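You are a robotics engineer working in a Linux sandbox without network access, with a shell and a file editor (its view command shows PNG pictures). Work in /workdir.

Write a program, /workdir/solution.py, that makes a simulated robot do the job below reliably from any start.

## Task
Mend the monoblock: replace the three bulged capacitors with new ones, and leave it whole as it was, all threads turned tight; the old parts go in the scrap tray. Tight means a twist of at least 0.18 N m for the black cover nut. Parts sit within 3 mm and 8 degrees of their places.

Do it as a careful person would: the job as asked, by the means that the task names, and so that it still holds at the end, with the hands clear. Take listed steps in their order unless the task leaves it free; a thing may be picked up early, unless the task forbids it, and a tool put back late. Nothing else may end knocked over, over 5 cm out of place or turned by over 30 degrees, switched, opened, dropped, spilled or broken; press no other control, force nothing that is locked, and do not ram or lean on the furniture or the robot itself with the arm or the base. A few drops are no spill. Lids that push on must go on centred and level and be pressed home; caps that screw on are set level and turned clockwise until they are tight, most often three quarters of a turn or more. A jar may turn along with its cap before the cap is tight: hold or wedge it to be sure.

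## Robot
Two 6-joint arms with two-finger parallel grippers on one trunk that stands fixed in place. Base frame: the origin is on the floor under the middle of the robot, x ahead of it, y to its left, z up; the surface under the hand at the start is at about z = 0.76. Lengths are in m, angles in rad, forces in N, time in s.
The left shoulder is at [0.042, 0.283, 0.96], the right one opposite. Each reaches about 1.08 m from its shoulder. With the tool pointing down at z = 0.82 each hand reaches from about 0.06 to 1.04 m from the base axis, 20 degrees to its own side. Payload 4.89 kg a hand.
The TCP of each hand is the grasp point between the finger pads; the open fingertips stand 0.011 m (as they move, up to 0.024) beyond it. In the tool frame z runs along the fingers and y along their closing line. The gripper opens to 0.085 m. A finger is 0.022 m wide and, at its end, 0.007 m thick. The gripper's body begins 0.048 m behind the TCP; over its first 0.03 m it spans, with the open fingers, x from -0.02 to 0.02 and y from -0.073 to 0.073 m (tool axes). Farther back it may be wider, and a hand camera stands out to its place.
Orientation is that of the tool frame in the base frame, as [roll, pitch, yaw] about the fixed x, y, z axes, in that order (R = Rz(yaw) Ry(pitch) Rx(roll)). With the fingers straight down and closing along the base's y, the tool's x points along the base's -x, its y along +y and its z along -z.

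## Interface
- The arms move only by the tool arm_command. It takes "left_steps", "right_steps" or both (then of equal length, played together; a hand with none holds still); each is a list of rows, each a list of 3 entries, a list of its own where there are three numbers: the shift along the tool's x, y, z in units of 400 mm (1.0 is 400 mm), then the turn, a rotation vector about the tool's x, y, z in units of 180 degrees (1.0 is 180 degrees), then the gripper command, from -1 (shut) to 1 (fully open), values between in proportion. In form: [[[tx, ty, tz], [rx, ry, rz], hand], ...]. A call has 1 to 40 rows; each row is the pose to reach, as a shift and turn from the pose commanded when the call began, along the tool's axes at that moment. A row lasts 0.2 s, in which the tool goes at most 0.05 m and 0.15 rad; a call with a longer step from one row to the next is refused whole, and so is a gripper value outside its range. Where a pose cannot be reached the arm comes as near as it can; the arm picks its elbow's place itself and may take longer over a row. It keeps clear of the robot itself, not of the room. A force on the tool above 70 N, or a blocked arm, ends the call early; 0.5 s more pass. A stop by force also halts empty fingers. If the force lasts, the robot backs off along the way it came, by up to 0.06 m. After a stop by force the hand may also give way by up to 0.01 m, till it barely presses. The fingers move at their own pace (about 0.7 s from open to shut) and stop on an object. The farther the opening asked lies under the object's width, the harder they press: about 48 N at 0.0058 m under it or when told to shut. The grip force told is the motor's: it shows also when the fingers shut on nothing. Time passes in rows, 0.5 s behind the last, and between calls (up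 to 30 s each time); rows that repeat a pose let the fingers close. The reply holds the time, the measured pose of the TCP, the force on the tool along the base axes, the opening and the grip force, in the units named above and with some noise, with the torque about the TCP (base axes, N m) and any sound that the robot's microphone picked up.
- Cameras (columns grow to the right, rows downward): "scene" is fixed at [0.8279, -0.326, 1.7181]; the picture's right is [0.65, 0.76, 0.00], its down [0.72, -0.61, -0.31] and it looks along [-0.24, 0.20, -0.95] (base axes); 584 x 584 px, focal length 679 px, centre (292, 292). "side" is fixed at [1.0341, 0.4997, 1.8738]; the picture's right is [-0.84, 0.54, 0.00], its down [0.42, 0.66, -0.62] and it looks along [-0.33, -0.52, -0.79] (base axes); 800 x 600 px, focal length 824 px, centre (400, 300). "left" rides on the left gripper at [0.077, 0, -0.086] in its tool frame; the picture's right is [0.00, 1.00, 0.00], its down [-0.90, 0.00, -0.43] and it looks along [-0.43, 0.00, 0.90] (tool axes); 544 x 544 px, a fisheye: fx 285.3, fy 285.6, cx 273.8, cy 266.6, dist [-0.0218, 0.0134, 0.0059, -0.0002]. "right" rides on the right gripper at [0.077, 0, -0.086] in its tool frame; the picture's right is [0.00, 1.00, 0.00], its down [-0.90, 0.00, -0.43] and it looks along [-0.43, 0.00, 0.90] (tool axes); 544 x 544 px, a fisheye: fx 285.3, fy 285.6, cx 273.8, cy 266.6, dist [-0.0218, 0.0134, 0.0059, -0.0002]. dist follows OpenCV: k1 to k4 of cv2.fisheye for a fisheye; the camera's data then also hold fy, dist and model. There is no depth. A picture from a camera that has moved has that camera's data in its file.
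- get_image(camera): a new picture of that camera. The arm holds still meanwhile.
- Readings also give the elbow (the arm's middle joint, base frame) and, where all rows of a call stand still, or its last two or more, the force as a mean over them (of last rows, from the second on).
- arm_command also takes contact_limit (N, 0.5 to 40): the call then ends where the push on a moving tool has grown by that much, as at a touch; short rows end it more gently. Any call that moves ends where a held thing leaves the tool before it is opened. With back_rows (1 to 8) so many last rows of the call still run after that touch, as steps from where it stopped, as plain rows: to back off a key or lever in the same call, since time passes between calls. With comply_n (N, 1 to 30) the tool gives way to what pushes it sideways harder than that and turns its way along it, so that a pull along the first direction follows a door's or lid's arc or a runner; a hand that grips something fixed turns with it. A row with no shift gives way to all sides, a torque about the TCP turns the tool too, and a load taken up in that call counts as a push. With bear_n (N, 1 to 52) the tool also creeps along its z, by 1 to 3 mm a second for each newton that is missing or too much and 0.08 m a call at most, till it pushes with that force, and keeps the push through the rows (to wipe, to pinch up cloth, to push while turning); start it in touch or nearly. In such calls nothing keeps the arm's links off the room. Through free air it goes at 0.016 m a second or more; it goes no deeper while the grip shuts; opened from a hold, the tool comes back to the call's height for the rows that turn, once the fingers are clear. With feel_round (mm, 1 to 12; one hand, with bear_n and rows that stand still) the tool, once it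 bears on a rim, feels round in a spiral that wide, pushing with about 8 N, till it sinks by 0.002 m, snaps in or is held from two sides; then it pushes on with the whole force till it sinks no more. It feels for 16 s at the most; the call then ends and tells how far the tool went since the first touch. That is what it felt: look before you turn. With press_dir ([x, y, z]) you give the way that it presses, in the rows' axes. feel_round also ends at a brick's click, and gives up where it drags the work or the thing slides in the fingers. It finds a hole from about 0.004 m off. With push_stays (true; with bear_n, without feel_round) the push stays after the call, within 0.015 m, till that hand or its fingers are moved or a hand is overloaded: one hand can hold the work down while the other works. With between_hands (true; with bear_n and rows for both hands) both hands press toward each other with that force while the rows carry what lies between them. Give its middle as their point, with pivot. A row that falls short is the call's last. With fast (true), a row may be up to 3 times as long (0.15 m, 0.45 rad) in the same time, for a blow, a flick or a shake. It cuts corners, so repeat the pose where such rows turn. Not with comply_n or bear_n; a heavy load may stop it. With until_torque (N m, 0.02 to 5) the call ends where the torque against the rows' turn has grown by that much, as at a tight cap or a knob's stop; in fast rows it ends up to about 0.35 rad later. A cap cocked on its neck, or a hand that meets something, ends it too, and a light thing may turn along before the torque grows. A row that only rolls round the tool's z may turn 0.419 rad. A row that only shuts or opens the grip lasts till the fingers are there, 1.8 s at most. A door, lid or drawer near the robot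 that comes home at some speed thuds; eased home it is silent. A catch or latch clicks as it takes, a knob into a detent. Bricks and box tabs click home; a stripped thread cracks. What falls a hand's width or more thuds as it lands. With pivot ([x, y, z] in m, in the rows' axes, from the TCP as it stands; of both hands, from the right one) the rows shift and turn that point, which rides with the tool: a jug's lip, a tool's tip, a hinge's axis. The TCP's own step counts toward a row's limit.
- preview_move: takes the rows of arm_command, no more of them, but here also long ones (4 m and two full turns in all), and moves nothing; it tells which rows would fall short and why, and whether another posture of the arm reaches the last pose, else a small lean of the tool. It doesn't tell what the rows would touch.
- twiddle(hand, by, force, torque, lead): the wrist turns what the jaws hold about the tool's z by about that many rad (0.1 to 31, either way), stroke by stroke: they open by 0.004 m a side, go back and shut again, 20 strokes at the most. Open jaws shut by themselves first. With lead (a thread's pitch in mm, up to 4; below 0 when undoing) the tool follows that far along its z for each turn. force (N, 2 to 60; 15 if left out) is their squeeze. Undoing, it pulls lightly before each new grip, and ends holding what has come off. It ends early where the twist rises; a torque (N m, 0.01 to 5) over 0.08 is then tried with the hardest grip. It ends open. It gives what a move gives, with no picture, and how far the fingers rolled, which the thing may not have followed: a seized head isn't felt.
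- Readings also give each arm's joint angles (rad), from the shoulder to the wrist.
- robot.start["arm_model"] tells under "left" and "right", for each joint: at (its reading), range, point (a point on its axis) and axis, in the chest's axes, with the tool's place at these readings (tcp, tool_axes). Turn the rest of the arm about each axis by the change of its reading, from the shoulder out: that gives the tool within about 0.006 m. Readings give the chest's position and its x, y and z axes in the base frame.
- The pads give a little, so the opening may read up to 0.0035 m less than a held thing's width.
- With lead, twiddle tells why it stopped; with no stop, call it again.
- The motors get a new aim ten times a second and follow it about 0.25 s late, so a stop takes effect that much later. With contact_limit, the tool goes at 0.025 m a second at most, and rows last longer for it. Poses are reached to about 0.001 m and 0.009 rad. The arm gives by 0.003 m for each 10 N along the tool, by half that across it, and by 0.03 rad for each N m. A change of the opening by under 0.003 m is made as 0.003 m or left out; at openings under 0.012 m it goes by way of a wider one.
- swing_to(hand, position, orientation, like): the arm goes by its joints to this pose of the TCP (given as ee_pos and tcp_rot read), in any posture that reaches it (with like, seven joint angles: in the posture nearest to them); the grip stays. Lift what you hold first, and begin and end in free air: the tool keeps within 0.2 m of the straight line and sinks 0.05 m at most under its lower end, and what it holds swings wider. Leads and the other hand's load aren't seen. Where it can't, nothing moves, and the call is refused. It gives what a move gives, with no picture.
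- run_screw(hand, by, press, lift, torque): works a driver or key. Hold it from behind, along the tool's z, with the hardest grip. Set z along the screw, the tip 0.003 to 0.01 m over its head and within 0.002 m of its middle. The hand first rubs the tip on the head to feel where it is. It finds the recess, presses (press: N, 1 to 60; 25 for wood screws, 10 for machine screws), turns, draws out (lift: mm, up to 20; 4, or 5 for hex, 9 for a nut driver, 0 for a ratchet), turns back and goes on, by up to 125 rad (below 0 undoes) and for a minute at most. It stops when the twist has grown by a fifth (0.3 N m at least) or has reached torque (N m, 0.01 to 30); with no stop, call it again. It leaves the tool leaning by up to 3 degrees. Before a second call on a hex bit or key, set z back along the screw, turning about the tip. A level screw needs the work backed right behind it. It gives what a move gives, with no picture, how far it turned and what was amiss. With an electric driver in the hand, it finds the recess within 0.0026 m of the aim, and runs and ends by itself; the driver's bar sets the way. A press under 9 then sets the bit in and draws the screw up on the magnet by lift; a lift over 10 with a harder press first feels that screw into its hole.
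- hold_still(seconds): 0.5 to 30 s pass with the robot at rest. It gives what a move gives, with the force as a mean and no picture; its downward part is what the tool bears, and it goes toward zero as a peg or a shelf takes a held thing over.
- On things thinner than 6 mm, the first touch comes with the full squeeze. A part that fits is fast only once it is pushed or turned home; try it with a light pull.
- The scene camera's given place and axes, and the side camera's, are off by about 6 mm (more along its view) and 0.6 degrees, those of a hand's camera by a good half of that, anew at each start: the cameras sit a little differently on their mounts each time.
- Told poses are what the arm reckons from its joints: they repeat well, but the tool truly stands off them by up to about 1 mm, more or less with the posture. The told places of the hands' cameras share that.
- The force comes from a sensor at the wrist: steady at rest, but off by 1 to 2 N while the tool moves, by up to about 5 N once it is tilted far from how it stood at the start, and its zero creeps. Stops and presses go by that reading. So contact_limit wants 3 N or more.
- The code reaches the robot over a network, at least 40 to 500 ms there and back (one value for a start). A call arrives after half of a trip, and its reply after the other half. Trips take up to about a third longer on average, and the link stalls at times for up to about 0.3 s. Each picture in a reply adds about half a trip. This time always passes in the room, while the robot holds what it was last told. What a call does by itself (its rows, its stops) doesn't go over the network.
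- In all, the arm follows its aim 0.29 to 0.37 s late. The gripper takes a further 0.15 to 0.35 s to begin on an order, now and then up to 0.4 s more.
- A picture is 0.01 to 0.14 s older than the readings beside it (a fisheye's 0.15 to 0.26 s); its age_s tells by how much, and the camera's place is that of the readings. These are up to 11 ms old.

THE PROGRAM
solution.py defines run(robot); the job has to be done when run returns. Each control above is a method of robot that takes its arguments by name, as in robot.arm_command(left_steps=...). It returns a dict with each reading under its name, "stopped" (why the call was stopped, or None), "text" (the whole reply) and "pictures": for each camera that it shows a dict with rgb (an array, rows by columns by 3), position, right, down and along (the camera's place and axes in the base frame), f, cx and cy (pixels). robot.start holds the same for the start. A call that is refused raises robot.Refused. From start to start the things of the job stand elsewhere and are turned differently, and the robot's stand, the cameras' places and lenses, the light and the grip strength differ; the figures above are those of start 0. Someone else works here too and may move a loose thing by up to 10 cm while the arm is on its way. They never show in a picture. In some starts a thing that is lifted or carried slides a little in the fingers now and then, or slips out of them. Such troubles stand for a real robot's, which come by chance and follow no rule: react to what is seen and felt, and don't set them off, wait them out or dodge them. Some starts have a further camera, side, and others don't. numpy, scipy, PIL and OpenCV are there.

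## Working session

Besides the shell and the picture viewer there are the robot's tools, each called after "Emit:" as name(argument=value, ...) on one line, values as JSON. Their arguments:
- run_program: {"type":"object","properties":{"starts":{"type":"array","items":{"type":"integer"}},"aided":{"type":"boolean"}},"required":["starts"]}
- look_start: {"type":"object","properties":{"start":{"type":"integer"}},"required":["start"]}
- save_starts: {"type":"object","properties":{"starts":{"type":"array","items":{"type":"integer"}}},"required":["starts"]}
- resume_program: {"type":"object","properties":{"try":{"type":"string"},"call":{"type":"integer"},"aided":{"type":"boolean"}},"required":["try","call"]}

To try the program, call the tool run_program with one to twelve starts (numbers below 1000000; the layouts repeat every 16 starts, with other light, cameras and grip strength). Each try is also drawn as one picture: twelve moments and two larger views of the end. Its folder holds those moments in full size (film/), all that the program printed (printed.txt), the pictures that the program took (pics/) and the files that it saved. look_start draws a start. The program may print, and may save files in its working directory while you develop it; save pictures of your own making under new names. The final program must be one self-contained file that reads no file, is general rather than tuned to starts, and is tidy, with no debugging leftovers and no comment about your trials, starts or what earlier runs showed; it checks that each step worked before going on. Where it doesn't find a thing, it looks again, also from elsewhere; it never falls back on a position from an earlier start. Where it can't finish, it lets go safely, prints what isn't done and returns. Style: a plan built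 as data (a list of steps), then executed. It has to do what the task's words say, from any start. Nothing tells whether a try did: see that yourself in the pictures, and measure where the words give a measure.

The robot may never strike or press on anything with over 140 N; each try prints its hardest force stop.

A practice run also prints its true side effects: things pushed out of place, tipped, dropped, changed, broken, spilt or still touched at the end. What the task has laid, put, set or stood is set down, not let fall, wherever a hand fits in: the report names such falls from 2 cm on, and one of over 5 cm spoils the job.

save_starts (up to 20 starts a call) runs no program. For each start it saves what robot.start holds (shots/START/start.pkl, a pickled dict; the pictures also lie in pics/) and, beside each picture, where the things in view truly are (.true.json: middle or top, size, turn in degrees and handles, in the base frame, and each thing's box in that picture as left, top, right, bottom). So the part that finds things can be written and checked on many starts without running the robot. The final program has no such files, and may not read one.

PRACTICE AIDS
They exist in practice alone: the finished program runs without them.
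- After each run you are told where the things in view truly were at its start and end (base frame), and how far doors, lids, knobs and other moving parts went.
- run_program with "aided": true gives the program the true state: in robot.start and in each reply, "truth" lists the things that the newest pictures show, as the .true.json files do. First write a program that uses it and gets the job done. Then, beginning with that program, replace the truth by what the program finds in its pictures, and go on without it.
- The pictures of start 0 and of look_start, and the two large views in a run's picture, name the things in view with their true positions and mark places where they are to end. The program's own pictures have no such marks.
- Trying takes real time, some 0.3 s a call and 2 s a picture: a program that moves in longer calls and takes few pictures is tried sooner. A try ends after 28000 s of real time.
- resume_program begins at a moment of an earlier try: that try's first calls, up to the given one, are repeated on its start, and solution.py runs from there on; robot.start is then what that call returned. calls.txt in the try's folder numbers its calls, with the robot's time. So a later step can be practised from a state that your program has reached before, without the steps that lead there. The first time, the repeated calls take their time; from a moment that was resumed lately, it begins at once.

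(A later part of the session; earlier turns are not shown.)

```bash
cd /workdir && ls && wc -l dev/*.py && cat dev/g_job.py
```

```text
__pycache__
dev
dev_bak1
dev_bak2
dev_bak3
dev_bak4
dev_bak5
dev_bak6
dev_bak7
dev_bak8
dev_bak9
final_v1.py
keep
mk.sh
pics
runs
shots
solution.py
start0
tmp
   191 dev/a_core.py
   232 dev/b_hand.py
   243 dev/c_see.py
   198 dev/d_space.py
   178 dev/dbg.py
   445 dev/e_things.py
   221 dev/f_skills.py
   581 dev/g_job.py
    49 dev/h_run.py
    62 dev/lib0.py
    21 dev/x1.py
    49 dev/x2.py
    15 dev/x3.py
    24 dev/x4.py
  2509 total


# ---------------------------------------------------------------- the job

SURVEY = [(-0.14, 0.27, 0.27, 0.0, 0.0), (-0.19, 0.13, 0.22, 0.1, -0.5), (-0.12, 0.03, 0.27, 0.8, 0.1),
          (-0.03, 0.27, 0.22, 1.4, -0.45), (0.0, 0.12, 0.29, 1.7, 0.45), (0.11, 0.04, 0.26, 2.8, 0.5),
          (0.10, 0.24, 0.25, 2.7, 0.1), (-0.02, 0.42, 0.25, 2.0, -0.1)]
LEAD = 0.001 / (2 * np.pi)
TIGHT = 0.27


class Job(Worker):
    def __init__(self, robot):
        self.board, self.tray, self.foams = Board(), Tray(), [Foam(0.065), Foam(0.03)]
        self.chassis, self.cover, self.bar = Chassis(pose()), Cover(pose(UP * 0.03)), Bar(pose((ROW, 0, 0.054)))
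        self.nuts = [Nut(pose((0, y, LID))) for y in STUDS]
        self.bulged = [Cap("brown", shifted(Cap.upright(QUARTER), (ROW, y, CIRCUIT))) for y in SOCKETS]
        self.spares, self.views = [], []
        super().__init__(robot, [self.board, self.tray, self.chassis, self.cover, self.bar] + self.foams + self.nuts + self.bulged)

    @property
    def loose(self):
        return [cap for cap in self.spares if not cap.mounted and cap.frame is not None]

    @property
    def fitter(self):
        """The hand that works on the capacitors."""
        return self.nearest(self.foams[0].middle())

    # ---- finding things

    def follow(self, body):
        """Puts all that is mounted where this part of the monoblock says."""
        base = body.frame @ inverse(body.seat)
        for thing in self.room.things:
            if thing.mounted:
                thing.frame = base @ thing.seat

    def find_monoblock(self, hand, spot, rise=0.05):
        """Finds it from above a spot of the chassis."""
        body = self.cover if self.cover.mounted else self.chassis
        views = self.locate(hand, body, carry(inverse(body.seat), spot), rise)
        self.follow(body)
        return views

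    def sits_home(self, thing, views):
        """Whether a part shows in its seat; one that does not is taken to have fallen."""
        if thing.mounted:
            frame, match = thing.refit(views, thing.frame)
            if match < GOOD_MATCH or np.linalg.norm((frame - thing.frame)[:3, 3]) > 0.0025:
                thing.drop(thing.frame)
        return thing.mounted

    def glance(self):
        """A first, rough place of the monoblock, from the fixed cameras."""
        names = [name for name in ("scene", "side") if name in self.link.robot.start["pictures"]]
        views = [View(self.link.call("get_image", camera=name)["pictures"][name]) for name in names]
        views += [hand.look() for hand in self.hands]
        seeds = candidates(views, self.cover.looks[0], self.room.bench + 0.042, (0.75, 0), (0.3, 0.45), 1)
        if not seeds:
            self.withdraw()
            raise Trouble("the monoblock is not to be seen")
        self.cover.frame = seeds[0]
        self.follow(self.cover)

    def survey(self):
        """Pictures from all round with both hands: they calibrate the cameras and show where everything is."""
        room, middle = self.room, self.chassis.frame @ pose(self.dice.normal(0, 0.005, 3))
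        heights, self.views = [], []
        for hand in (self.left, self.right):
            side, views = np.sign(hand.chain.base[1]), []
            hand.opening = 0.085
            for x, y, z, yaw, tilt in SURVEY:
                axes = fingers_down(-side * yaw, tilt)
                tool = pose(carry(middle, (x, side * y, z)) - axes @ hand.camera[:3, 3], axes)
                self.go(hand, hand.chain.within_reach(tool, 0.01))
                views.append(hand.look())
            hand.mount, spots = calibrate(views, room.bench + 0.005)
            for view in views:
                view.frame = view.told @ hand.mount
            heights, self.views = vec(heights, spots), self.views + views
        room.bench = bench_level(heights, room.bench)
        middle = self.chassis.frame[:3, 3] * [1, 1, 0] + UP * room.bench
        wanted = [(self.cover, 0.042, 0.15), (self.board, 0, 0.2)] + [(thing, 0, (0.25, 0.5)) for thing in [self.tray] + self.foams]
        for thing in room.things:
            thing.frame = None
        for thing, height, reach in wanted:
            if not thing.find(self.views, room, middle + UP * height, reach):
                self.glance()
                raise Trouble(f"the {thing.name} is not to be seen")
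        room.open_part = block(self.board.frame, 0.195, 0.59, 0, 0.06)
        self.follow(self.cover)
        self.note_spares(self.views)
        if len(self.loose) < len(SOCKETS):
            self.hunt()

    def hunt(self):
        """Looks for the new capacitors from close by."""
        views = []
        for place in carry(self.board.frame, grid((0.15, -0.03), (0.24, 0.08, -0.08, -0.24), [0.03])):
            views += self.circle(self.nearest(place), place, 0.12)
        self.note_spares(views)

    def note_spares(self, views):
        """Lists the loose new capacitors anew, and maps the clutter around them."""
        room, fitted = self.room, [cap for cap in self.spares if cap.mounted]
        room.things[:] = [thing for thing in room.things if thing not in self.spares]
        self.spares = fitted[:]
        for frame, match in Cap("blue").search(views, room, self.board.frame[:3, 3] + [0.06, 0, 0], (0.22, 0.5), 12):
            if match > GOOD_MATCH and len(self.spares) < len(SOCKETS) and all(apart(frame, cap.frame) > 0.015 for cap in fitted):
                self.spares.append(Cap("blue"))
                self.spares[-1].frame = frame
                self.spares[-1].read_ends(views, room)
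        room.things += self.spares
        room.map(self.views, self.board, self.loose)

    # ---- the cover, the bar and other loose parts

    def crowding(self, frames, rim, wish):
        """What it costs that a thing with that rim, at each of the frames, lies near the work."""
        costs = 0.3 * (frames[:, 2, 3] < self.room.bench + BOARD_HEIGHT / 2)
        for other in self.loose + self.foams + [self.chassis, self.tray]:
            gap = outline_distance(other.solids()[0], carry(frames, rim)).min(1)
            costs += 4 * np.maximum(wish * (0.4 if other in (self.chassis, self.tray) else 1) - gap, 0)
        return costs

    def waiting_costs(self, thing, home, frames):
        """What it costs that a part from home waits at each of the frames. A nut may roll, so it keeps off the bench's edge."""
        places, rim = frames[:, :3, 3], thing.balls()[::3, :3]
        if thing is self.cover:
            costs = self.crowding(frames, rim, 0.16)
        elif thing is self.bar:
            home = vec(self.board.frame[0, 3] - 0.085, home[1] + 0.3 * (home[1] - self.chassis.frame[1, 3]), home[2])
            costs = self.crowding(frames, rim, 0.06)
        else:
            home = vec(self.board.frame[0, 3] - 0.015, home[1:])
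            costs = self.crowding(frames, rim, 0.12) + 3 * np.maximum(home[0] - places[:, 0], 0)
            costs += sum(4 * np.maximum(0.035 - outline_distance(nut.solids()[0], places), 0) for nut in self.nuts if nut is not thing)
        return costs + np.linalg.norm(places - home, axis=1)

    def put_aside(self, hand, taker=None, handy=None):
        """Sets the held part down on bare ground, out of the way; where it is handy for the taker if one is named."""
        thing, turns = hand.held, yaw_of(self.board.frame) + np.arange(4) * QUARTER
        frames = self.room.free_spots(thing.balls()[:, :3], thing.looks[0].colour, turns, 0.012)
        costs = self.waiting_costs(thing, (hand.now @ hand.hold)[:3, 3], frames)
        if taker:
            costs += 10 * np.maximum(np.linalg.norm((frames[:, :3, 3] - taker.chain.base)[:, :2], axis=1) - 0.9, 0)
        if not self.set_down(hand, frames @ thing.resting(0.0, hand.hold), costs, handy):
            raise Trouble(f"there is no free place for the {thing.name}")
        if self.sight(thing, hand.look()) is None:
            self.locate(hand, thing)

    def lies_clear(self, thing):
        """Whether a part lies flat on the board or the bench, off the monoblock."""
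        gap = outline_distance(self.chassis.solids()[0], carry(thing.frame, thing.balls()[:, :3])).min()
        return gap > 0 and thing.frame[2, 2] > 0.995 and thing.frame[2, 3] < self.room.bench + BOARD_HEIGHT + 0.004

    def grab(self, hands, thing):
        """Picks a part up in whatever way there is. Returns the hand."""
        if not (way := self.choose(hands, thing, *thing.grasps()) or self.choose(hands, thing, *thing.grasps(), least=-0.003)):
            raise Trouble(f"the {thing.name} lies where the hands cannot take it")
        self.pick(thing, *way)
        return way[0]

    def clear_away(self, thing):
        """Finds a loose part, and moves it till it lies flat on bare ground."""
        def handy(frame):
            return any(self.room.leeway(hand, frame @ grasps[costs < 1], thing.width + 0.013).max() > 0.004 for hand in self.hands)

        grasps, costs = thing.grasps()
        for _ in range(4):
            self.locate(self.nearest(thing.middle()), thing, rise=0.06)
            if self.lies_clear(thing):
                thing.fallen = False
                return
            self.put_aside(self.grab([self.other(self.fitter), self.fitter], thing), handy=handy)
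        raise Trouble(f"the {thing.name} does not come to lie flat")

    def fetch(self, hands, thing, grasps, costs, sequel=lambda hand, grasp: True):
        """Picks a loose part up in one of these ways, after moving it to a handier place if need be. Returns the hand."""
        def handy(frame):
            gaps = self.room.leeway(hands[0], frame @ grasps, thing.width + 0.013, lift=thing.clear_height + 0.02)
            return any(sequel(hands[0], grasp) for grasp in grasps[gaps > 0.004])

        for _ in range(3):
            self.locate(hands[0] if hands[0].reaches(thing.middle()) else self.nearest(thing.middle()), thing)
            if self.lies_clear(thing) and (way := self.choose(hands, thing, grasps, costs, sequel)):
                self.pick(thing, *way)
                return way[0]
            self.put_aside(self.grab([hands[0], self.other(hands[0])], thing), hands[0], handy)
        raise Trouble(f"the {thing.name} cannot be gripped the right way")

    def hands_for(self, thing, frame):
        """Both hands, the one first that can best work with a part at a frame."""
        grasps, costs = thing.grasps()
        for limit in np.unique(costs):
            for hand in (self.other(self.fitter), self.fitter):
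                if (hand.chain.joints(pose(UP * (thing.clear_height + 0.03)) @ frame @ grasps[costs <= limit])[1] > 0.004).any():
                    return hand, self.other(hand)
        raise Trouble(f"the {thing.name} is out of reach")

    def take_off(self, thing):
        """Lifts the cover or the bar off the monoblock."""
        if not thing.mounted:
            return self.clear_away(thing)
        views = self.find_monoblock(self.hands_for(thing, thing.frame)[0], carry(thing.seat, UP * thing.looks[0].high), 0.06)
        if thing is self.bar:
            if not self.bar.find(views, self.room, reach=0.06):
                raise Trouble("the hold-down bar is not to be seen")
            if carry(inverse(self.chassis.frame), self.bar.middle())[0] < 0:
                self.turn_about()
        self.put_aside(self.grab(self.hands_for(thing, thing.frame), thing))

    def turn_about(self):
        """The sockets have turned out to be on the chassis's other side."""
        half_turn = flat_pose(0, 0, 0, np.pi)
        self.chassis.frame = self.chassis.frame @ half_turn
        for thing in [self.cover] + self.nuts:
            thing.seat = half_turn @ thing.seat
        self.follow(self.chassis)

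    def bring_to_seat(self, hand, above):
        """Carries the held part to above its seat, following the monoblock if that has moved. Returns the seat's frame."""
        thing = hand.held
        view = self.bring(hand, self.chassis.frame @ thing.seat, above)
        if thing is not self.cover and self.sight(self.chassis, view) is None:
            self.find_monoblock(hand, thing.seat[:3, 3], 0.08)
            self.bring(hand, self.chassis.frame @ thing.seat, above)
        return self.chassis.frame @ thing.seat

    def put_back(self, thing):
        """Sets the bar on its pegs or the cover on its studs."""
        def reaches_seat(hand, grasp):
            return self.room.leeway(hand, self.chassis.frame @ thing.seat @ grasp, thing.width + 0.012, [thing], above)[0] > 0

        if thing.fallen:
            self.clear_away(thing)
        above, spot = thing.clear_height + 0.016, thing.seat[:3, 3] * [1, 1, 0] + UP * CIRCUIT
        views = self.find_monoblock(self.hands_for(thing, self.chassis.frame @ thing.seat)[0], spot, 0.1)
        if thing is self.cover and not self.sits_home(self.bar, views):
            self.put_back(self.bar)
            raise Trouble("the hold-down bar had come off its pegs")
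        hand = self.fetch(self.hands_for(thing, self.chassis.frame @ thing.seat), thing, *thing.grasps(), reaches_seat)
        for attempt in range(3):
            seat = self.bring_to_seat(hand, above)
            if 0.003 < self.lower(hand, seat, thing.clear_height) < above and attempt:
                hand.feel_round(10, 4)
            if abs(hand.load_above(seat)) < 0.003:
                self.release(hand, seat)
                thing.mounted = True
                return
            hand.shift(UP * (above - hand.load_above(seat)))
        raise Trouble(f"the {thing.name} does not go down into its place")

    # ---- nuts

    def nut_work(self, nut):
        """Who turns a nut on its stud, how far the tool leans for that, and half the angle of a stroke."""
        frame = self.chassis.frame @ nut.seat
        near = self.nearest(frame[:3, 3])
        for tilt, half in ((0.0, 2.8), (-0.1, 1.0), (-0.2, 1.0)):
            for hand in (near, self.other(near)):
                tools = [self.nut_pose(hand, nut, frame, tilt, turn) for turn in np.linspace(-half, half, 15)]
                if (self.room.leeway(hand, tools, 0.034, [nut, self.cover, self.chassis]) > 0).all():
                    return hand, tilt, half
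        raise Trouble("a cover nut is out of reach")

    def nut_pose(self, hand, nut, frame, tilt, turn):
        return flat_pose(*frame[:3, 3]) @ nut.grasp(hand.facing(frame[:3, 3]) + turn, tilt)

    def backed_off(self, nut):
        return nut.frame[2, 3] - (self.chassis.frame @ nut.seat)[2, 3]

    def wind(self, hand, nut, angle, lead=LEAD, rest=0, **options):
< truncated lines 311-322 >
... read while free."""
        hand.grip(nut.width + 0.009)
        free = hand.twist
        self.wind(hand, nut, angle, 0.0)
        free, hand.unladen = (free + hand.twist) / 2, hand.push
        if not hand.pinch(nut.width):
            raise Trouble("the fingers have lost the cover nut")
        return free

    def grip_nut(self, nut, sense):
        """Takes hold of a nut on its stud, at the start of a stroke in that sense."""
        hand, tilt, half = self.nut_work(nut)
        views = self.find_monoblock(hand, carry(nut.seat, UP * 0.014), 0.04)
        frame, match = fit(views, nut.looks, nut.frame, (0.003, 0.003, 0.004, 0, 0, 0))
        if match < GOOD_MATCH:
            nut.mounted = False
            raise Trouble("a cover nut is not on its stud")
        nut.frame = frame
        grasp = inverse(frame) @ self.nut_pose(hand, nut, frame, tilt, -sense * half)
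        self.hover(hand, nut, grasp, nut.width + 0.011)
        self.take_hold(hand, nut, grasp)
        return hand, half

    def unscrew(self, nut):
        if nut.mounted:
            hand, half = self.grip_nut(nut, 1)
            for _ in range(int(80 / (2 * half))):
                if self.wind(hand, nut, 2 * half):
                    raise Trouble("a cover nut does not turn")
                if self.backed_off(nut) > 0.0025 and not hand.holds_fast():
                    self.lift(hand, nut, 0.012)
                    return self.put_aside(hand, taker=hand)
                self.regrip(hand, nut, -2 * half)
            raise Trouble("a cover nut does not come off")
        self.clear_away(nut)

    def start_thread(self, nut):
        """Sets a nut level on its stud and turns it till the thread has taken. Keeps hold of it."""
        if nut.fallen:
            self.clear_away(nut)
        hand, tilt, half = self.nut_work(nut)
        self.find_monoblock(hand, carry(nut.seat, UP * nut.clear_height), 0.045)
        self.fetch([hand], nut, *nut.top_grasps([tilt]))
        for attempt in range(3):
            top = self.chassis.frame @ nut.seat @ pose(UP * nut.clear_height)
            yaw = yaw_of(self.nut_pose(hand, nut, top, tilt, half) @ hand.hold)
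            top = flat_pose(*top[:3, 3] + vec(self.dice.normal(0, 0.0004 * attempt, 2), 0), yaw)
            if self.sight(self.cover, self.bring(hand, top, 0.025)) is None:
                self.find_monoblock(hand, carry(nut.seat, UP * nut.clear_height), 0.06)
                continue
            if abs(self.lower(hand, top)) < 0.004:
                self.wind(hand, nut, -2 * half)
                if hand.holds_fast():
                    hand.held, nut.mounted, nut.frame = None, True, flat_pose(*(hand.now @ hand.hold)[:3, 3])
                    self.regrip(hand, nut, 2 * half)
                    return hand, half
            hand.shift(UP * 0.015)
        raise Trouble("a cover nut does not take its thread")

    def tighten(self, hand, nut, free):
        """Turns on little by little, reading the twist at rest, till it is good or the fingers slip at one that will do."""
        twists = [0.0]
        for _ in range(26):
            self.wind(hand, nut, -0.06 if twists[-1] < 0.7 * TIGHT else -0.035, rest=2)
            twists.append(hand.twist - free)
            if np.mean(twists[-2:]) > TIGHT:
                return True
        return np.convolve(twists[:-6], np.ones(3) / 3).max() > 0.2

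    def screw_on(self, nut):
        hand, half = self.grip_nut(nut, -1) if nut.mounted else self.start_thread(nut)
        start = yaw_of(hand.aim)

        def back():
            return self.regrip(hand, nut, (start - yaw_of(hand.aim) + 0.2) % (2 * np.pi) - 0.2)

        for _ in range(int(70 / (2 * half))):
            if self.wind(hand, nut, -2 * half, until_torque=0.12) and self.tighten(hand, nut, back()):
                hand.grip(nut.width + 0.011)
                hand.slide(backed(hand.aim, 0.025), 0.014)
                if self.backed_off(nut) > 0.003:
                    raise Trouble("a cover nut binds above the cover")
                return
            back()
        raise Trouble("a cover nut does not get tight")

    # ---- bulged capacitors

    def pull(self, hand, cap):
        """Pulls a capacitor out of its socket while the other hand holds the chassis down."""
        holder = self.other(hand)
        self.find_monoblock(hand, carry(cap.seat, -UP * Cap.HALF), 0.06)
        rests, levers = self.chassis.rests(cap.seat[1, 3])
        leeway = np.min([self.room.leeway(holder, pose(UP * z) @ rests, 0.0) for z in (0.006, 0.012)], 0)
        merits = np.minimum(levers, 1.0) + 60 * np.minimum(leeway, 0.0055) - 0.4 * rests[:, 2, 2]
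        rests, merits = pose(UP * 0.012) @ rests[leeway > 0.003], merits[leeway > 0.003]
        holding = [np.vstack([arm_balls(holder, t, 0.0) for t in (shifted(rest, -UP * 0.012), rest, backed(rest, HOVER))]) for rest in rests]
        grasps, costs = cap.top_grasps()
        tools, opening = cap.frame @ grasps, Cap.width + 0.012
        costs += 0.4 * tools[:, 1, 0] * np.sign(holder.chain.base[1]) - 2 * tools[:, 1, 2] * np.sign(holder.chain.base[1])
        costs += 0.2 * self.dice.random(len(costs)) + 10 * (self.room.leeway(hand, tools, opening, [cap], 0.025) < 0.003)
        pairs = []
        for k in np.argsort(costs)[:min(16, (costs < 5).sum())]:
            pulling = np.vstack([arm_balls(hand, shifted(tools[k], UP * z), Cap.width) for z in (0, 0.022)])
            gaps = np.array([ball_gap(balls, pulling) for balls in holding])
            pairs += [(30 * min(gap, 0.018) + merit, grasps[k], rest) for gap, merit, rest in zip(gaps, merits, rests) if gap > 0.005]
        if not pairs:
            raise Trouble("the two hands find no room at a bulged capacitor")
        _, grasp, rest = max(pairs, key=lambda pair: pair[0])
        self.hover(hand, cap, grasp, opening)
        self.take_hold(hand, cap, grasp)
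        holder.opening = 0.0
        self.go(holder, backed(rest, HOVER), alone=False)
        try:
            holder.slide(rest, 0.014)
            holder.press(32)
            self.lift(hand, cap, 0.022, limit=40, step=0.002)
        finally:
            holder.play([rest] + straight(rest, backed(rest, HOVER), 0.014))

    def discard(self, hand, contents):
        """Sets the held capacitor down in the tray, away from its contents, so that it topples across the tray."""
        spots = grid(np.linspace(-0.048, 0.048, 13), (0, -0.012, 0.012), [0.004])
        ways = [hand.held.resting(yaw, hand.hold) for yaw in (QUARTER, -QUARTER, 0, np.pi)]
        room = np.minimum(cdist(spots, contents).min(1, initial=1), 0.04)
        costs = (np.abs(spots[:, 1]) / 2 - room - np.abs(spots[:, 0]) / 10)[:, None] + (0, 0, 0.02, 0.02)
        if not self.set_down(hand, self.tray.frame @ spread(ways, spots), costs.ravel(), base=self.tray):
            raise Trouble("there is no free place in the scrap tray")

    def scrap(self, cap):
        hand = self.fitter
        for _ in range(3):
            contents = self.tray.contents(self.locate(hand, self.tray, rise=0.07))
            grown, self.tray.filled = len(contents) - self.tray.filled, len(contents)
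            if not cap.mounted:
                if grown > 35:
                    cap.frame = None
                    return
                self.locate(hand, cap, outside=self.tray.solids())
                cap.mounted = np.linalg.norm(cap.middle() - (self.chassis.frame @ cap.seat)[:3, 3]) < 0.004
            if cap.mounted:
                self.pull(hand, cap)
            elif way := self.choose([hand], cap, *cap.grasps()) or self.choose([hand], cap, *cap.top_grasps()):
                self.pick(cap, *way)
            else:
                break
            self.discard(hand, contents)
        raise Trouble("a bulged capacitor is not in the scrap tray")

    # ---- new capacitors

    def examine(self):
        """Looks closely at the handiest new capacitor. Returns it, and whether it stands with its stripe showing."""
        def effort(cap):
            moves = 0 if cap.standing else 1 if self.choose([self.fitter], cap, *cap.slanted_grasps(), least=0.0015) else 2
            return 3 * (cap.tries > 3) + moves + apart(cap.frame, self.foams[0].frame)

        if not self.loose or min(cap.tries for cap in self.loose) > 6:
            self.hunt()
        if not self.loose:
            raise Trouble("no new capacitor is to be seen")
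        cap = min(self.loose, key=effort)
        cap.tries += 4
        views = self.locate(self.fitter if self.fitter.reaches(cap.middle()) else self.nearest(cap.middle()), cap)
        cap.tries -= 3
        cap.read_ends(views, self.room)
        if outline_distance(self.board.solids()[0], cap.middle()) > -0.02:
            self.room.map(self.views + views, self.board, self.loose)
        marked = cap.read_stripe(views, cap.frame) if cap.standing else None
        cap.frame = cap.frame if marked is None else marked
        return cap, marked is not None

    def stripe_shows(self, hand):
        """Reads which way the held capacitor's stripe faces; tells whether that could be done."""
        view = self.check_hold(hand)
        view.usable[:] = 1
        if (marked := hand.held.read_stripe([view], view.tool @ hand.hold)) is not None:
            hand.hold = inverse(view.tool) @ marked
        return marked is not None

    def foam_berth(self, hand, hold):
        """A frame in a foam strip at which the hand can stand a capacitor that it holds so, or None."""
        frames = np.concatenate([foam.berths() for foam in self.foams])
        return next(self.berths(hand, hold, Cap.width + 0.016, frames, np.zeros(len(frames))), None)

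    def stand(self, hand):
        """Stands the held capacitor with its pins in a foam strip's slot; tells whether that could be done.
        A top that is too dark to be read is first turned up to the light."""
        if not self.stripe_shows(hand) and hand.hold[2, 2] < 0.9:
            if (upright := self.foam_berth(hand, hand.hold)) is None:
                return False
            self.bring(hand, upright, Cap.PINS + 0.02)
            if not self.stripe_shows(hand):
                return False
        for foam in self.foams:
            frames = foam.berths()
            if self.set_down(hand, frames, self.crowding(frames, np.zeros((1, 3)), 0.12), base=foam, clear=Cap.PINS):
                return True
        return False

    def lay_out(self, hand):
        """Lays the held capacitor on the board where the fitter can take it at a slant."""
        rim, slant = heading(np.arange(8) * np.pi / 4) * 0.03, cap_grasp(0.0, 0.91 if hand.hold[2, 2] > -0.75 else 2.35, 1, 0, 0)
        spots = self.room.free_spots(rim, "blue", [0.0], 0.004)
        costs = self.crowding(spots, rim, 0.03) + np.linalg.norm(spots[:, :3, 3] - self.foams[0].middle(), axis=1)
        frames = spread([hand.held.resting(yaw, hand.hold) for yaw in np.arange(12) * np.pi / 6], spots[:, :3, 3])

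        def handy(frame):
            return self.room.leeway(self.fitter, axial_frame(frame[:3, 3], frame[:3, 2]) @ slant, 0.04)[0] > 0.005

        if not self.set_down(hand, frames, np.repeat(costs, 12) + 0.02 * self.dice.random(len(frames)), handy):
            raise Trouble("there is no free place for a new capacitor")

    def move_on(self, cap):
        """Brings a new capacitor a step nearer to standing in the foam."""
        hands = [self.fitter, self.other(self.fitter)]

        def stands(hand, grasp):
            return self.foam_berth(hand, inverse(grasp)) is not None

        if cap.misses < 2 and (way := self.choose(hands, cap, *cap.slanted_grasps(), stands, 0.0015)):
            self.pick(cap, *way)
            if not self.stand(way[0]):
                self.lay_out(way[0])
        elif way := self.choose(hands, cap, *cap.grasps()) or self.choose(hands, cap, *cap.grasps(), least=-0.003):
            self.pick(cap, *way)
            self.lay_out(way[0])
        else:
            cap.tries += 3
            raise Trouble("a new capacitor lies where the hands cannot take it")

    def push_home(self, hand, seat, force):
        """Feels the held capacitor's pins into their holes and pushes till it snaps in. Tells whether it is home."""
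        hand.feel_round(force, 3)
        for harder in (force, 40, 50):
            if hand.heard("snap") or hand.load_above(seat) > Cap.PINS - 0.0025:
                break
            hand.bear(harder)
        return hand.heard("snap") or hand.load_above(seat) < 0 and hand.holds_fast()

    def plug_in(self, hand, cap):
        for force in (30, 30, 38, 38, 45):
            seat = self.bring_to_seat(hand, 0.024)
            if self.lower(hand, seat, Cap.PINS) < Cap.PINS + 0.003 and self.push_home(hand, seat, force):
                self.release(hand, seat)
                cap.mounted = True
                return
            hand.shift(UP * 0.015)
        raise Trouble("a new capacitor does not go into its socket")

    def fit_new(self, y):
        hand, top = self.fitter, (ROW, y, CIRCUIT + 2 * Cap.HALF)
        for _ in range(8):
            if cap := next((cap for cap in self.spares if cap.mounted and cap.seat[1, 3] == y), None):
                if self.sits_home(cap, self.find_monoblock(hand, top, 0.06)):
                    return
                raise Trouble("a new capacitor does not sit home")
            cap, marked = self.examine()
            if marked:
                cap.seat = self.chassis.socket(self.find_monoblock(hand, top, 0.06), y)
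                seat = self.chassis.frame @ cap.seat
                if way := self.choose([hand], cap, *cap.top_grasps(), lambda hand, grasp: self.room.leeway(
                        hand, seat @ grasp, Cap.width + 0.012, [cap])[0] > 0.002):
                    self.pick(cap, *way)
                    self.plug_in(hand, cap)
                    continue
            self.move_on(cap)
        raise Trouble("no new capacitor could be brought to its socket")

    # ---- after trouble

    def let_go(self):
        """Brings both hands into free air, empty."""
        for hand in self.hands:
            if not hand.held and self.room.clearance([hand.now], hand.balls())[0] < 0.02:
                hand.relax()
                hand.grip(min(hand.width + 0.008, 0.085))
                hand.slide(hand.chain.within_reach(backed(hand.aim, 0.03)), 0.005, contact_limit=15)
        for hand in self.hands:
            if hand.held in self.bulged:
                self.discard(hand, self.tray.contents(self.locate(hand, self.tray, rise=0.07)))
            elif hand.held in self.spares:
                if not self.stand(hand):
                    self.lay_out(hand)
            elif hand.held:
                self.put_aside(hand)

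    def set_down_anywhere(self):
        for hand in self.hands:
            if hand.held:
                hand.feel(-UP * 0.25)
                self.release(hand, hand.now @ hand.hold)

    def withdraw(self):
        for hand in self.hands:
            self.park(hand)
```

```bash
cd /workdir && cat dev/b_hand.py && cat dev/h_run.py
```

```text
# ---------------------------------------------------------------- cameras

class View:
    """One picture with the camera that took it."""

    def __init__(self, picture, mount=np.eye(4)):
        self.rgb = np.asarray(picture["rgb"], np.float32)
        axes = np.stack([picture["right"], picture["down"], picture["along"]], 1)
        self.told = pose(picture["position"], Rotation.from_matrix(axes).as_matrix())
        self.frame = self.told @ mount
        self.focal = vec(picture["f"], picture.get("fy", picture["f"]))
        self.centre = vec(picture["cx"], picture["cy"])
        self.fisheye = picture.get("model") == "fisheye"
        self.dist = vec(picture.get("dist", []), np.zeros(5))[:5]
        rows, columns = np.indices(self.rgb.shape[:2])
        lens = np.hypot(columns - self.centre[0], rows - self.centre[1]) < 1.05 * self.focal[0]
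        self.usable = (lens | (not self.fisheye)).astype(np.uint8)
        self.layers, self.tool = {}, None

    @property
    def eye(self):
        return self.frame[:3, 3]

    def pixels(self, points):
        p = (np.asarray(points) - self.eye) @ self.frame[:3, :3]
        k = self.dist
        if self.fisheye:
            r = np.hypot(p[..., 0], p[..., 1]) + 1e-12
            angle = np.arctan2(r, p[..., 2])
            a2 = np.minimum(angle * angle, 2.0)
            flat = p[..., :2] * (angle * (1 + a2 * (k[0] + a2 * (k[1] + a2 * (k[2] + a2 * k[3])))) / r)[..., None]
        else:
            flat = p[..., :2] / np.maximum(p[..., 2:], 1e-6)
            r2 = np.minimum((flat * flat).sum(-1), 1.0)
            flat = flat * (1 + r2 * (k[0] + r2 * (k[1] + r2 * k[4])))[..., None]
        return self.centre + self.focal * flat

    def hide(self, tool, balls):
        """Marks the pixels that these balls of a tool cover as not usable."""
        centres = carry(tool, balls[:, :3])
        depth = (centres - self.eye) @ self.frame[:3, 2]
        sizes = self.focal[0] * (1.25 * balls[:, 3] + 0.001) / np.linalg.norm(centres - self.eye, axis=1)
        for (u, v), size in zip(self.pixels(centres[depth > 0.02]), sizes[depth > 0.02]):
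            cv2.circle(self.usable, (int(u), int(v)), int(size + 1), 0, -1)

    def hide_load(self, balls):
        """Marks all that lies behind a held thing as not usable."""
        points = carry(self.tool, (balls[:, None, :3] + 2 * balls[:, None, 3:] * grid(*[(-0.6, 0.6)] * 3)).reshape(-1, 3))
        cv2.fillConvexPoly(self.usable, cv2.convexHull(self.pixels(points).astype(np.int32)), 0)

    def sample(self, image, points, outside=0):
        """Values of an image of this view at points in the room."""
        uv = self.pixels(points).astype(np.float32)
        flat = uv.reshape(-1, 2)
        rows = np.concatenate([flat, np.zeros((512 - len(flat) % 512, 2), np.float32)]).reshape(-1, 512, 2)
        values = cv2.remap(image, rows, None, cv2.INTER_LINEAR, borderValue=(outside,) * 4)
        return values.reshape(-1, *image.shape[2:])[:len(flat)].reshape(uv.shape[:-1] + image.shape[2:])


# ---------------------------------------------------------------- arms

class Link:
    """The line to the robot; keeps the newest readings."""

    def __init__(self, robot):
        self.robot, self.last = robot, robot.start

    def call(self, name, **arguments):
        try:
            reply = getattr(self.robot, name)(**arguments)
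        except self.robot.Refused as refusal:
            raise Trouble(f"the robot refused {name}: {refusal}") from refusal
        if "t" in reply:
            self.last = reply
        return reply


class Hand:
    """One arm with its gripper and camera."""

    def __init__(self, link, side):
        self.link, self.side = link, side
        self.chain = Chain(link.robot.start, side)
        self.aim = self.now
        self.opening = min(self.width, 0.085)
        self.mount = np.eye(4)
        self.camera = inverse(self.now) @ View(link.robot.start["pictures"][side]).told
        self.held, self.hold, self.held_width = None, np.eye(4), 0.0
        self.unladen = self.push

    def reading(self, name):
        return np.array(self.link.last[f"{self.side}_{name}"], float)

    @property
    def now(self):
        return pose(self.reading("ee_pos"), Rotation.from_euler("xyz", self.reading("tcp_rot")).as_matrix())

    @property
    def width(self):
        return float(self.reading("grip_width"))

    @property
    def push(self):
        """The upward force on the tool."""
        return float(self.reading("force")[2])

    @property
    def twist(self):
        return float(self.reading("ft_torque")[2])

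    def facing(self, point):
        """The yaw at which the camera is between the shoulder and a point."""
        return float(bearing(point - self.chain.base))

    def reaches(self, point):
        return np.linalg.norm((point - self.chain.base)[:2]) < 0.93

    def load_balls(self):
        if not self.held:
            return np.zeros((0, 4))
        balls = self.held.balls()
        return np.c_[carry(self.hold, balls[:, :3]), balls[:, 3]]

    def load_above(self, frame):
        return (self.now @ self.hold)[2, 3] - frame[2, 3]

    def balls(self, *openings):
        """Balls in the tool frame that wrap what the gripper holds, and itself: as it is, or at these openings."""
        openings = openings if openings and not self.held else [self.width]
        return np.vstack([*map(tool_balls, openings), self.load_balls()])

    def sweep(self):
        """The same for the fingers' whole way to the opening asked."""
        return self.balls(*np.linspace(self.width, self.opening, int(abs(self.opening - self.width) / 0.018 + 1.85)))

    def heard(self, sound):
        return any(sound in line for line in self.link.last["text"].splitlines() if "heard" in line)

    def play(self, poses, **options):
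        """Runs through the poses. Returns why it stopped early, or None."""
        grip = float(np.clip(self.opening / 0.085 * 2 - 1, -1, 1))
        for first in range(0, len(poses), 40):
            part, back = poses[first:first + 40], inverse(self.aim)
            steps = [back @ t for t in part]
            rows = [[(s[:3, 3] / 0.4).tolist(), (Rotation.from_matrix(s[:3, :3]).as_rotvec() / np.pi).tolist(), grip]
                    for s in steps]
            reply = self.link.call("arm_command", **{f"{self.side}_steps": rows}, **options)
            stopped = reply["stopped"] or ("out of reach" if "out of reach" in reply["text"] else None)
            self.aim = part[-1]
            if stopped or "bear_n" in options:
                same_axes = np.allclose(steps[-1][:3, :3], np.eye(3), atol=1e-6) and "measured one" not in reply["text"]
                self.aim = pose(self.now[:3, 3], (self.aim if same_axes else self.now)[:3, :3])
            if self.held and (self.width < self.held_width - 0.004 or "left the tool" in reply["text"]):
                lost, self.held = self.held, None
                lost.drop(self.now @ self.hold)
                raise Trouble(f"the {lost.name} slipped out of the fingers")
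            if stopped:
                return stopped
        return None

    def slide(self, target, step=0.04, rest=0, **options):
        return self.play(straight(self.aim, target, step) + [target] * rest, **options)

    def shift(self, by, step=0.04, rest=0, **options):
        return self.slide(shifted(self.aim, by), step, rest, **options)

    def feel(self, by, step=0.002, limit=4.0):
        """Shifts slowly till it touches something; tells whether it did."""
        return self.shift(by, step, contact_limit=limit) is not None

    def bear(self, force, rows=8, **options):
        """Pushes straight down with that force for a moment."""
        self.play([self.aim] * rows, bear_n=force, press_dir=(-self.aim[2, :3]).tolist(), **options)

    def feel_round(self, force, width):
        """Bears on a rim, feels round for the hole, and pushes down into it."""
        self.bear(force, 3, feel_round=width)

    def settle(self, target, point=(0, 0, 0), within=0.0003):
        """In free air: brings a point of the tool to where it is at the target pose."""
        for _ in range(3):
            if np.linalg.norm(turn_between(self.now, self.aim)) > 0.014:
                self.aim = self.now
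            elif np.linalg.norm(miss := carry(target, point) - carry(self.now, point)) < within:
                return
            else:
                self.aim = shifted(target, -miss)
            self.slide(target, rest=1)

    def relax(self):
        """Takes the strain off the arm."""
        self.slide(pose(self.now[:3, 3], self.aim[:3, :3]))

    def press(self, force):
        """Feels its way down and bears on what it meets."""
        self.unladen = self.push
        if not self.feel(-UP * 0.022):
            raise Trouble("the fingers found nothing to bear on")
        for _ in range(8):
            if (lack := force - (self.push - self.unladen)) < 4:
                return
            self.shift(-UP * lack / 3500, 0.003, rest=1)
        raise Trouble("what the fingers bear on gives way")

    def holds_fast(self):
        """A light pull at what the fingers grip, till that resists or comes along."""
        start, height = self.aim, self.now[2, 3]
        for pull in (0.0025, 0.004, 0.0055):
            self.slide(shifted(start, UP * (height + pull - start[2, 3])), rest=2)
            if self.push < self.unladen - 3:
                break
            if self.now[2, 3] - height > 0.001:
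                return False
        self.slide(start)
        return True

    def grip(self, opening):
        self.opening = opening
        self.play([self.aim])

    def pinch(self, width):
        """Grips hard; tells whether something of that width is between the fingers."""
        self.grip(width - 0.007 if width > 0.015 else 0.0)
        return abs(self.width - width + 0.0005) < 0.0028

    def look(self):
        view = View(self.link.call("get_image", camera=self.side)["pictures"][self.side], self.mount)
        view.tool = view.told @ inverse(self.camera)
        view.hide(view.tool, tool_balls(self.width))
        return view


def plan(job):
    """The job as a list of steps: what each does, and the call that does it."""
    return [
        ("find the monoblock", job.glance),
        ("look the bench over", job.survey),
        *[("unscrew a cover nut", job.unscrew, nut) for nut in job.nuts],
        ("lift off the cover", job.take_off, job.cover),
        ("lift off the hold-down bar", job.take_off, job.bar),
        *[("pull a bulged capacitor and scrap it", job.scrap, cap) for cap in job.bulged],
        *[("fit a new capacitor", job.fit_new, y) for y in SOCKETS],
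        ("put the hold-down bar back", job.put_back, job.bar),
        ("put the cover back", job.put_back, job.cover),
        *[("screw a cover nut tight", job.screw_on, nut) for nut in job.nuts[::-1]],
        ("take the hands clear", job.withdraw),
    ]


def attempt(name, action, *things):
    """Tells whether the action worked, and prints why if it did not."""
    try:
        action(*things)
        return True
    except Trouble as trouble:
        print(f"{name}: {trouble}")
        return False


def carry_out(job, name, action, *things):
    """Tries a step a few times, letting go in between. Tells whether it worked."""
    for _ in range(6):
        if attempt(name, action, *things):
            return True
        if not any(attempt("let go", job.let_go) for _ in range(3)):
            attempt("let go", job.set_down_anywhere)
    return False


def run(robot):
    job = Job(robot)
    steps = plan(job)
    while steps and carry_out(job, *steps[0]):
        steps.pop(0)
    if steps:
        attempt("take the hands clear", job.withdraw)
        print("Not done:", "; ".join(name for name, *_ in steps))
    else:
        print("The monoblock is mended.")
```

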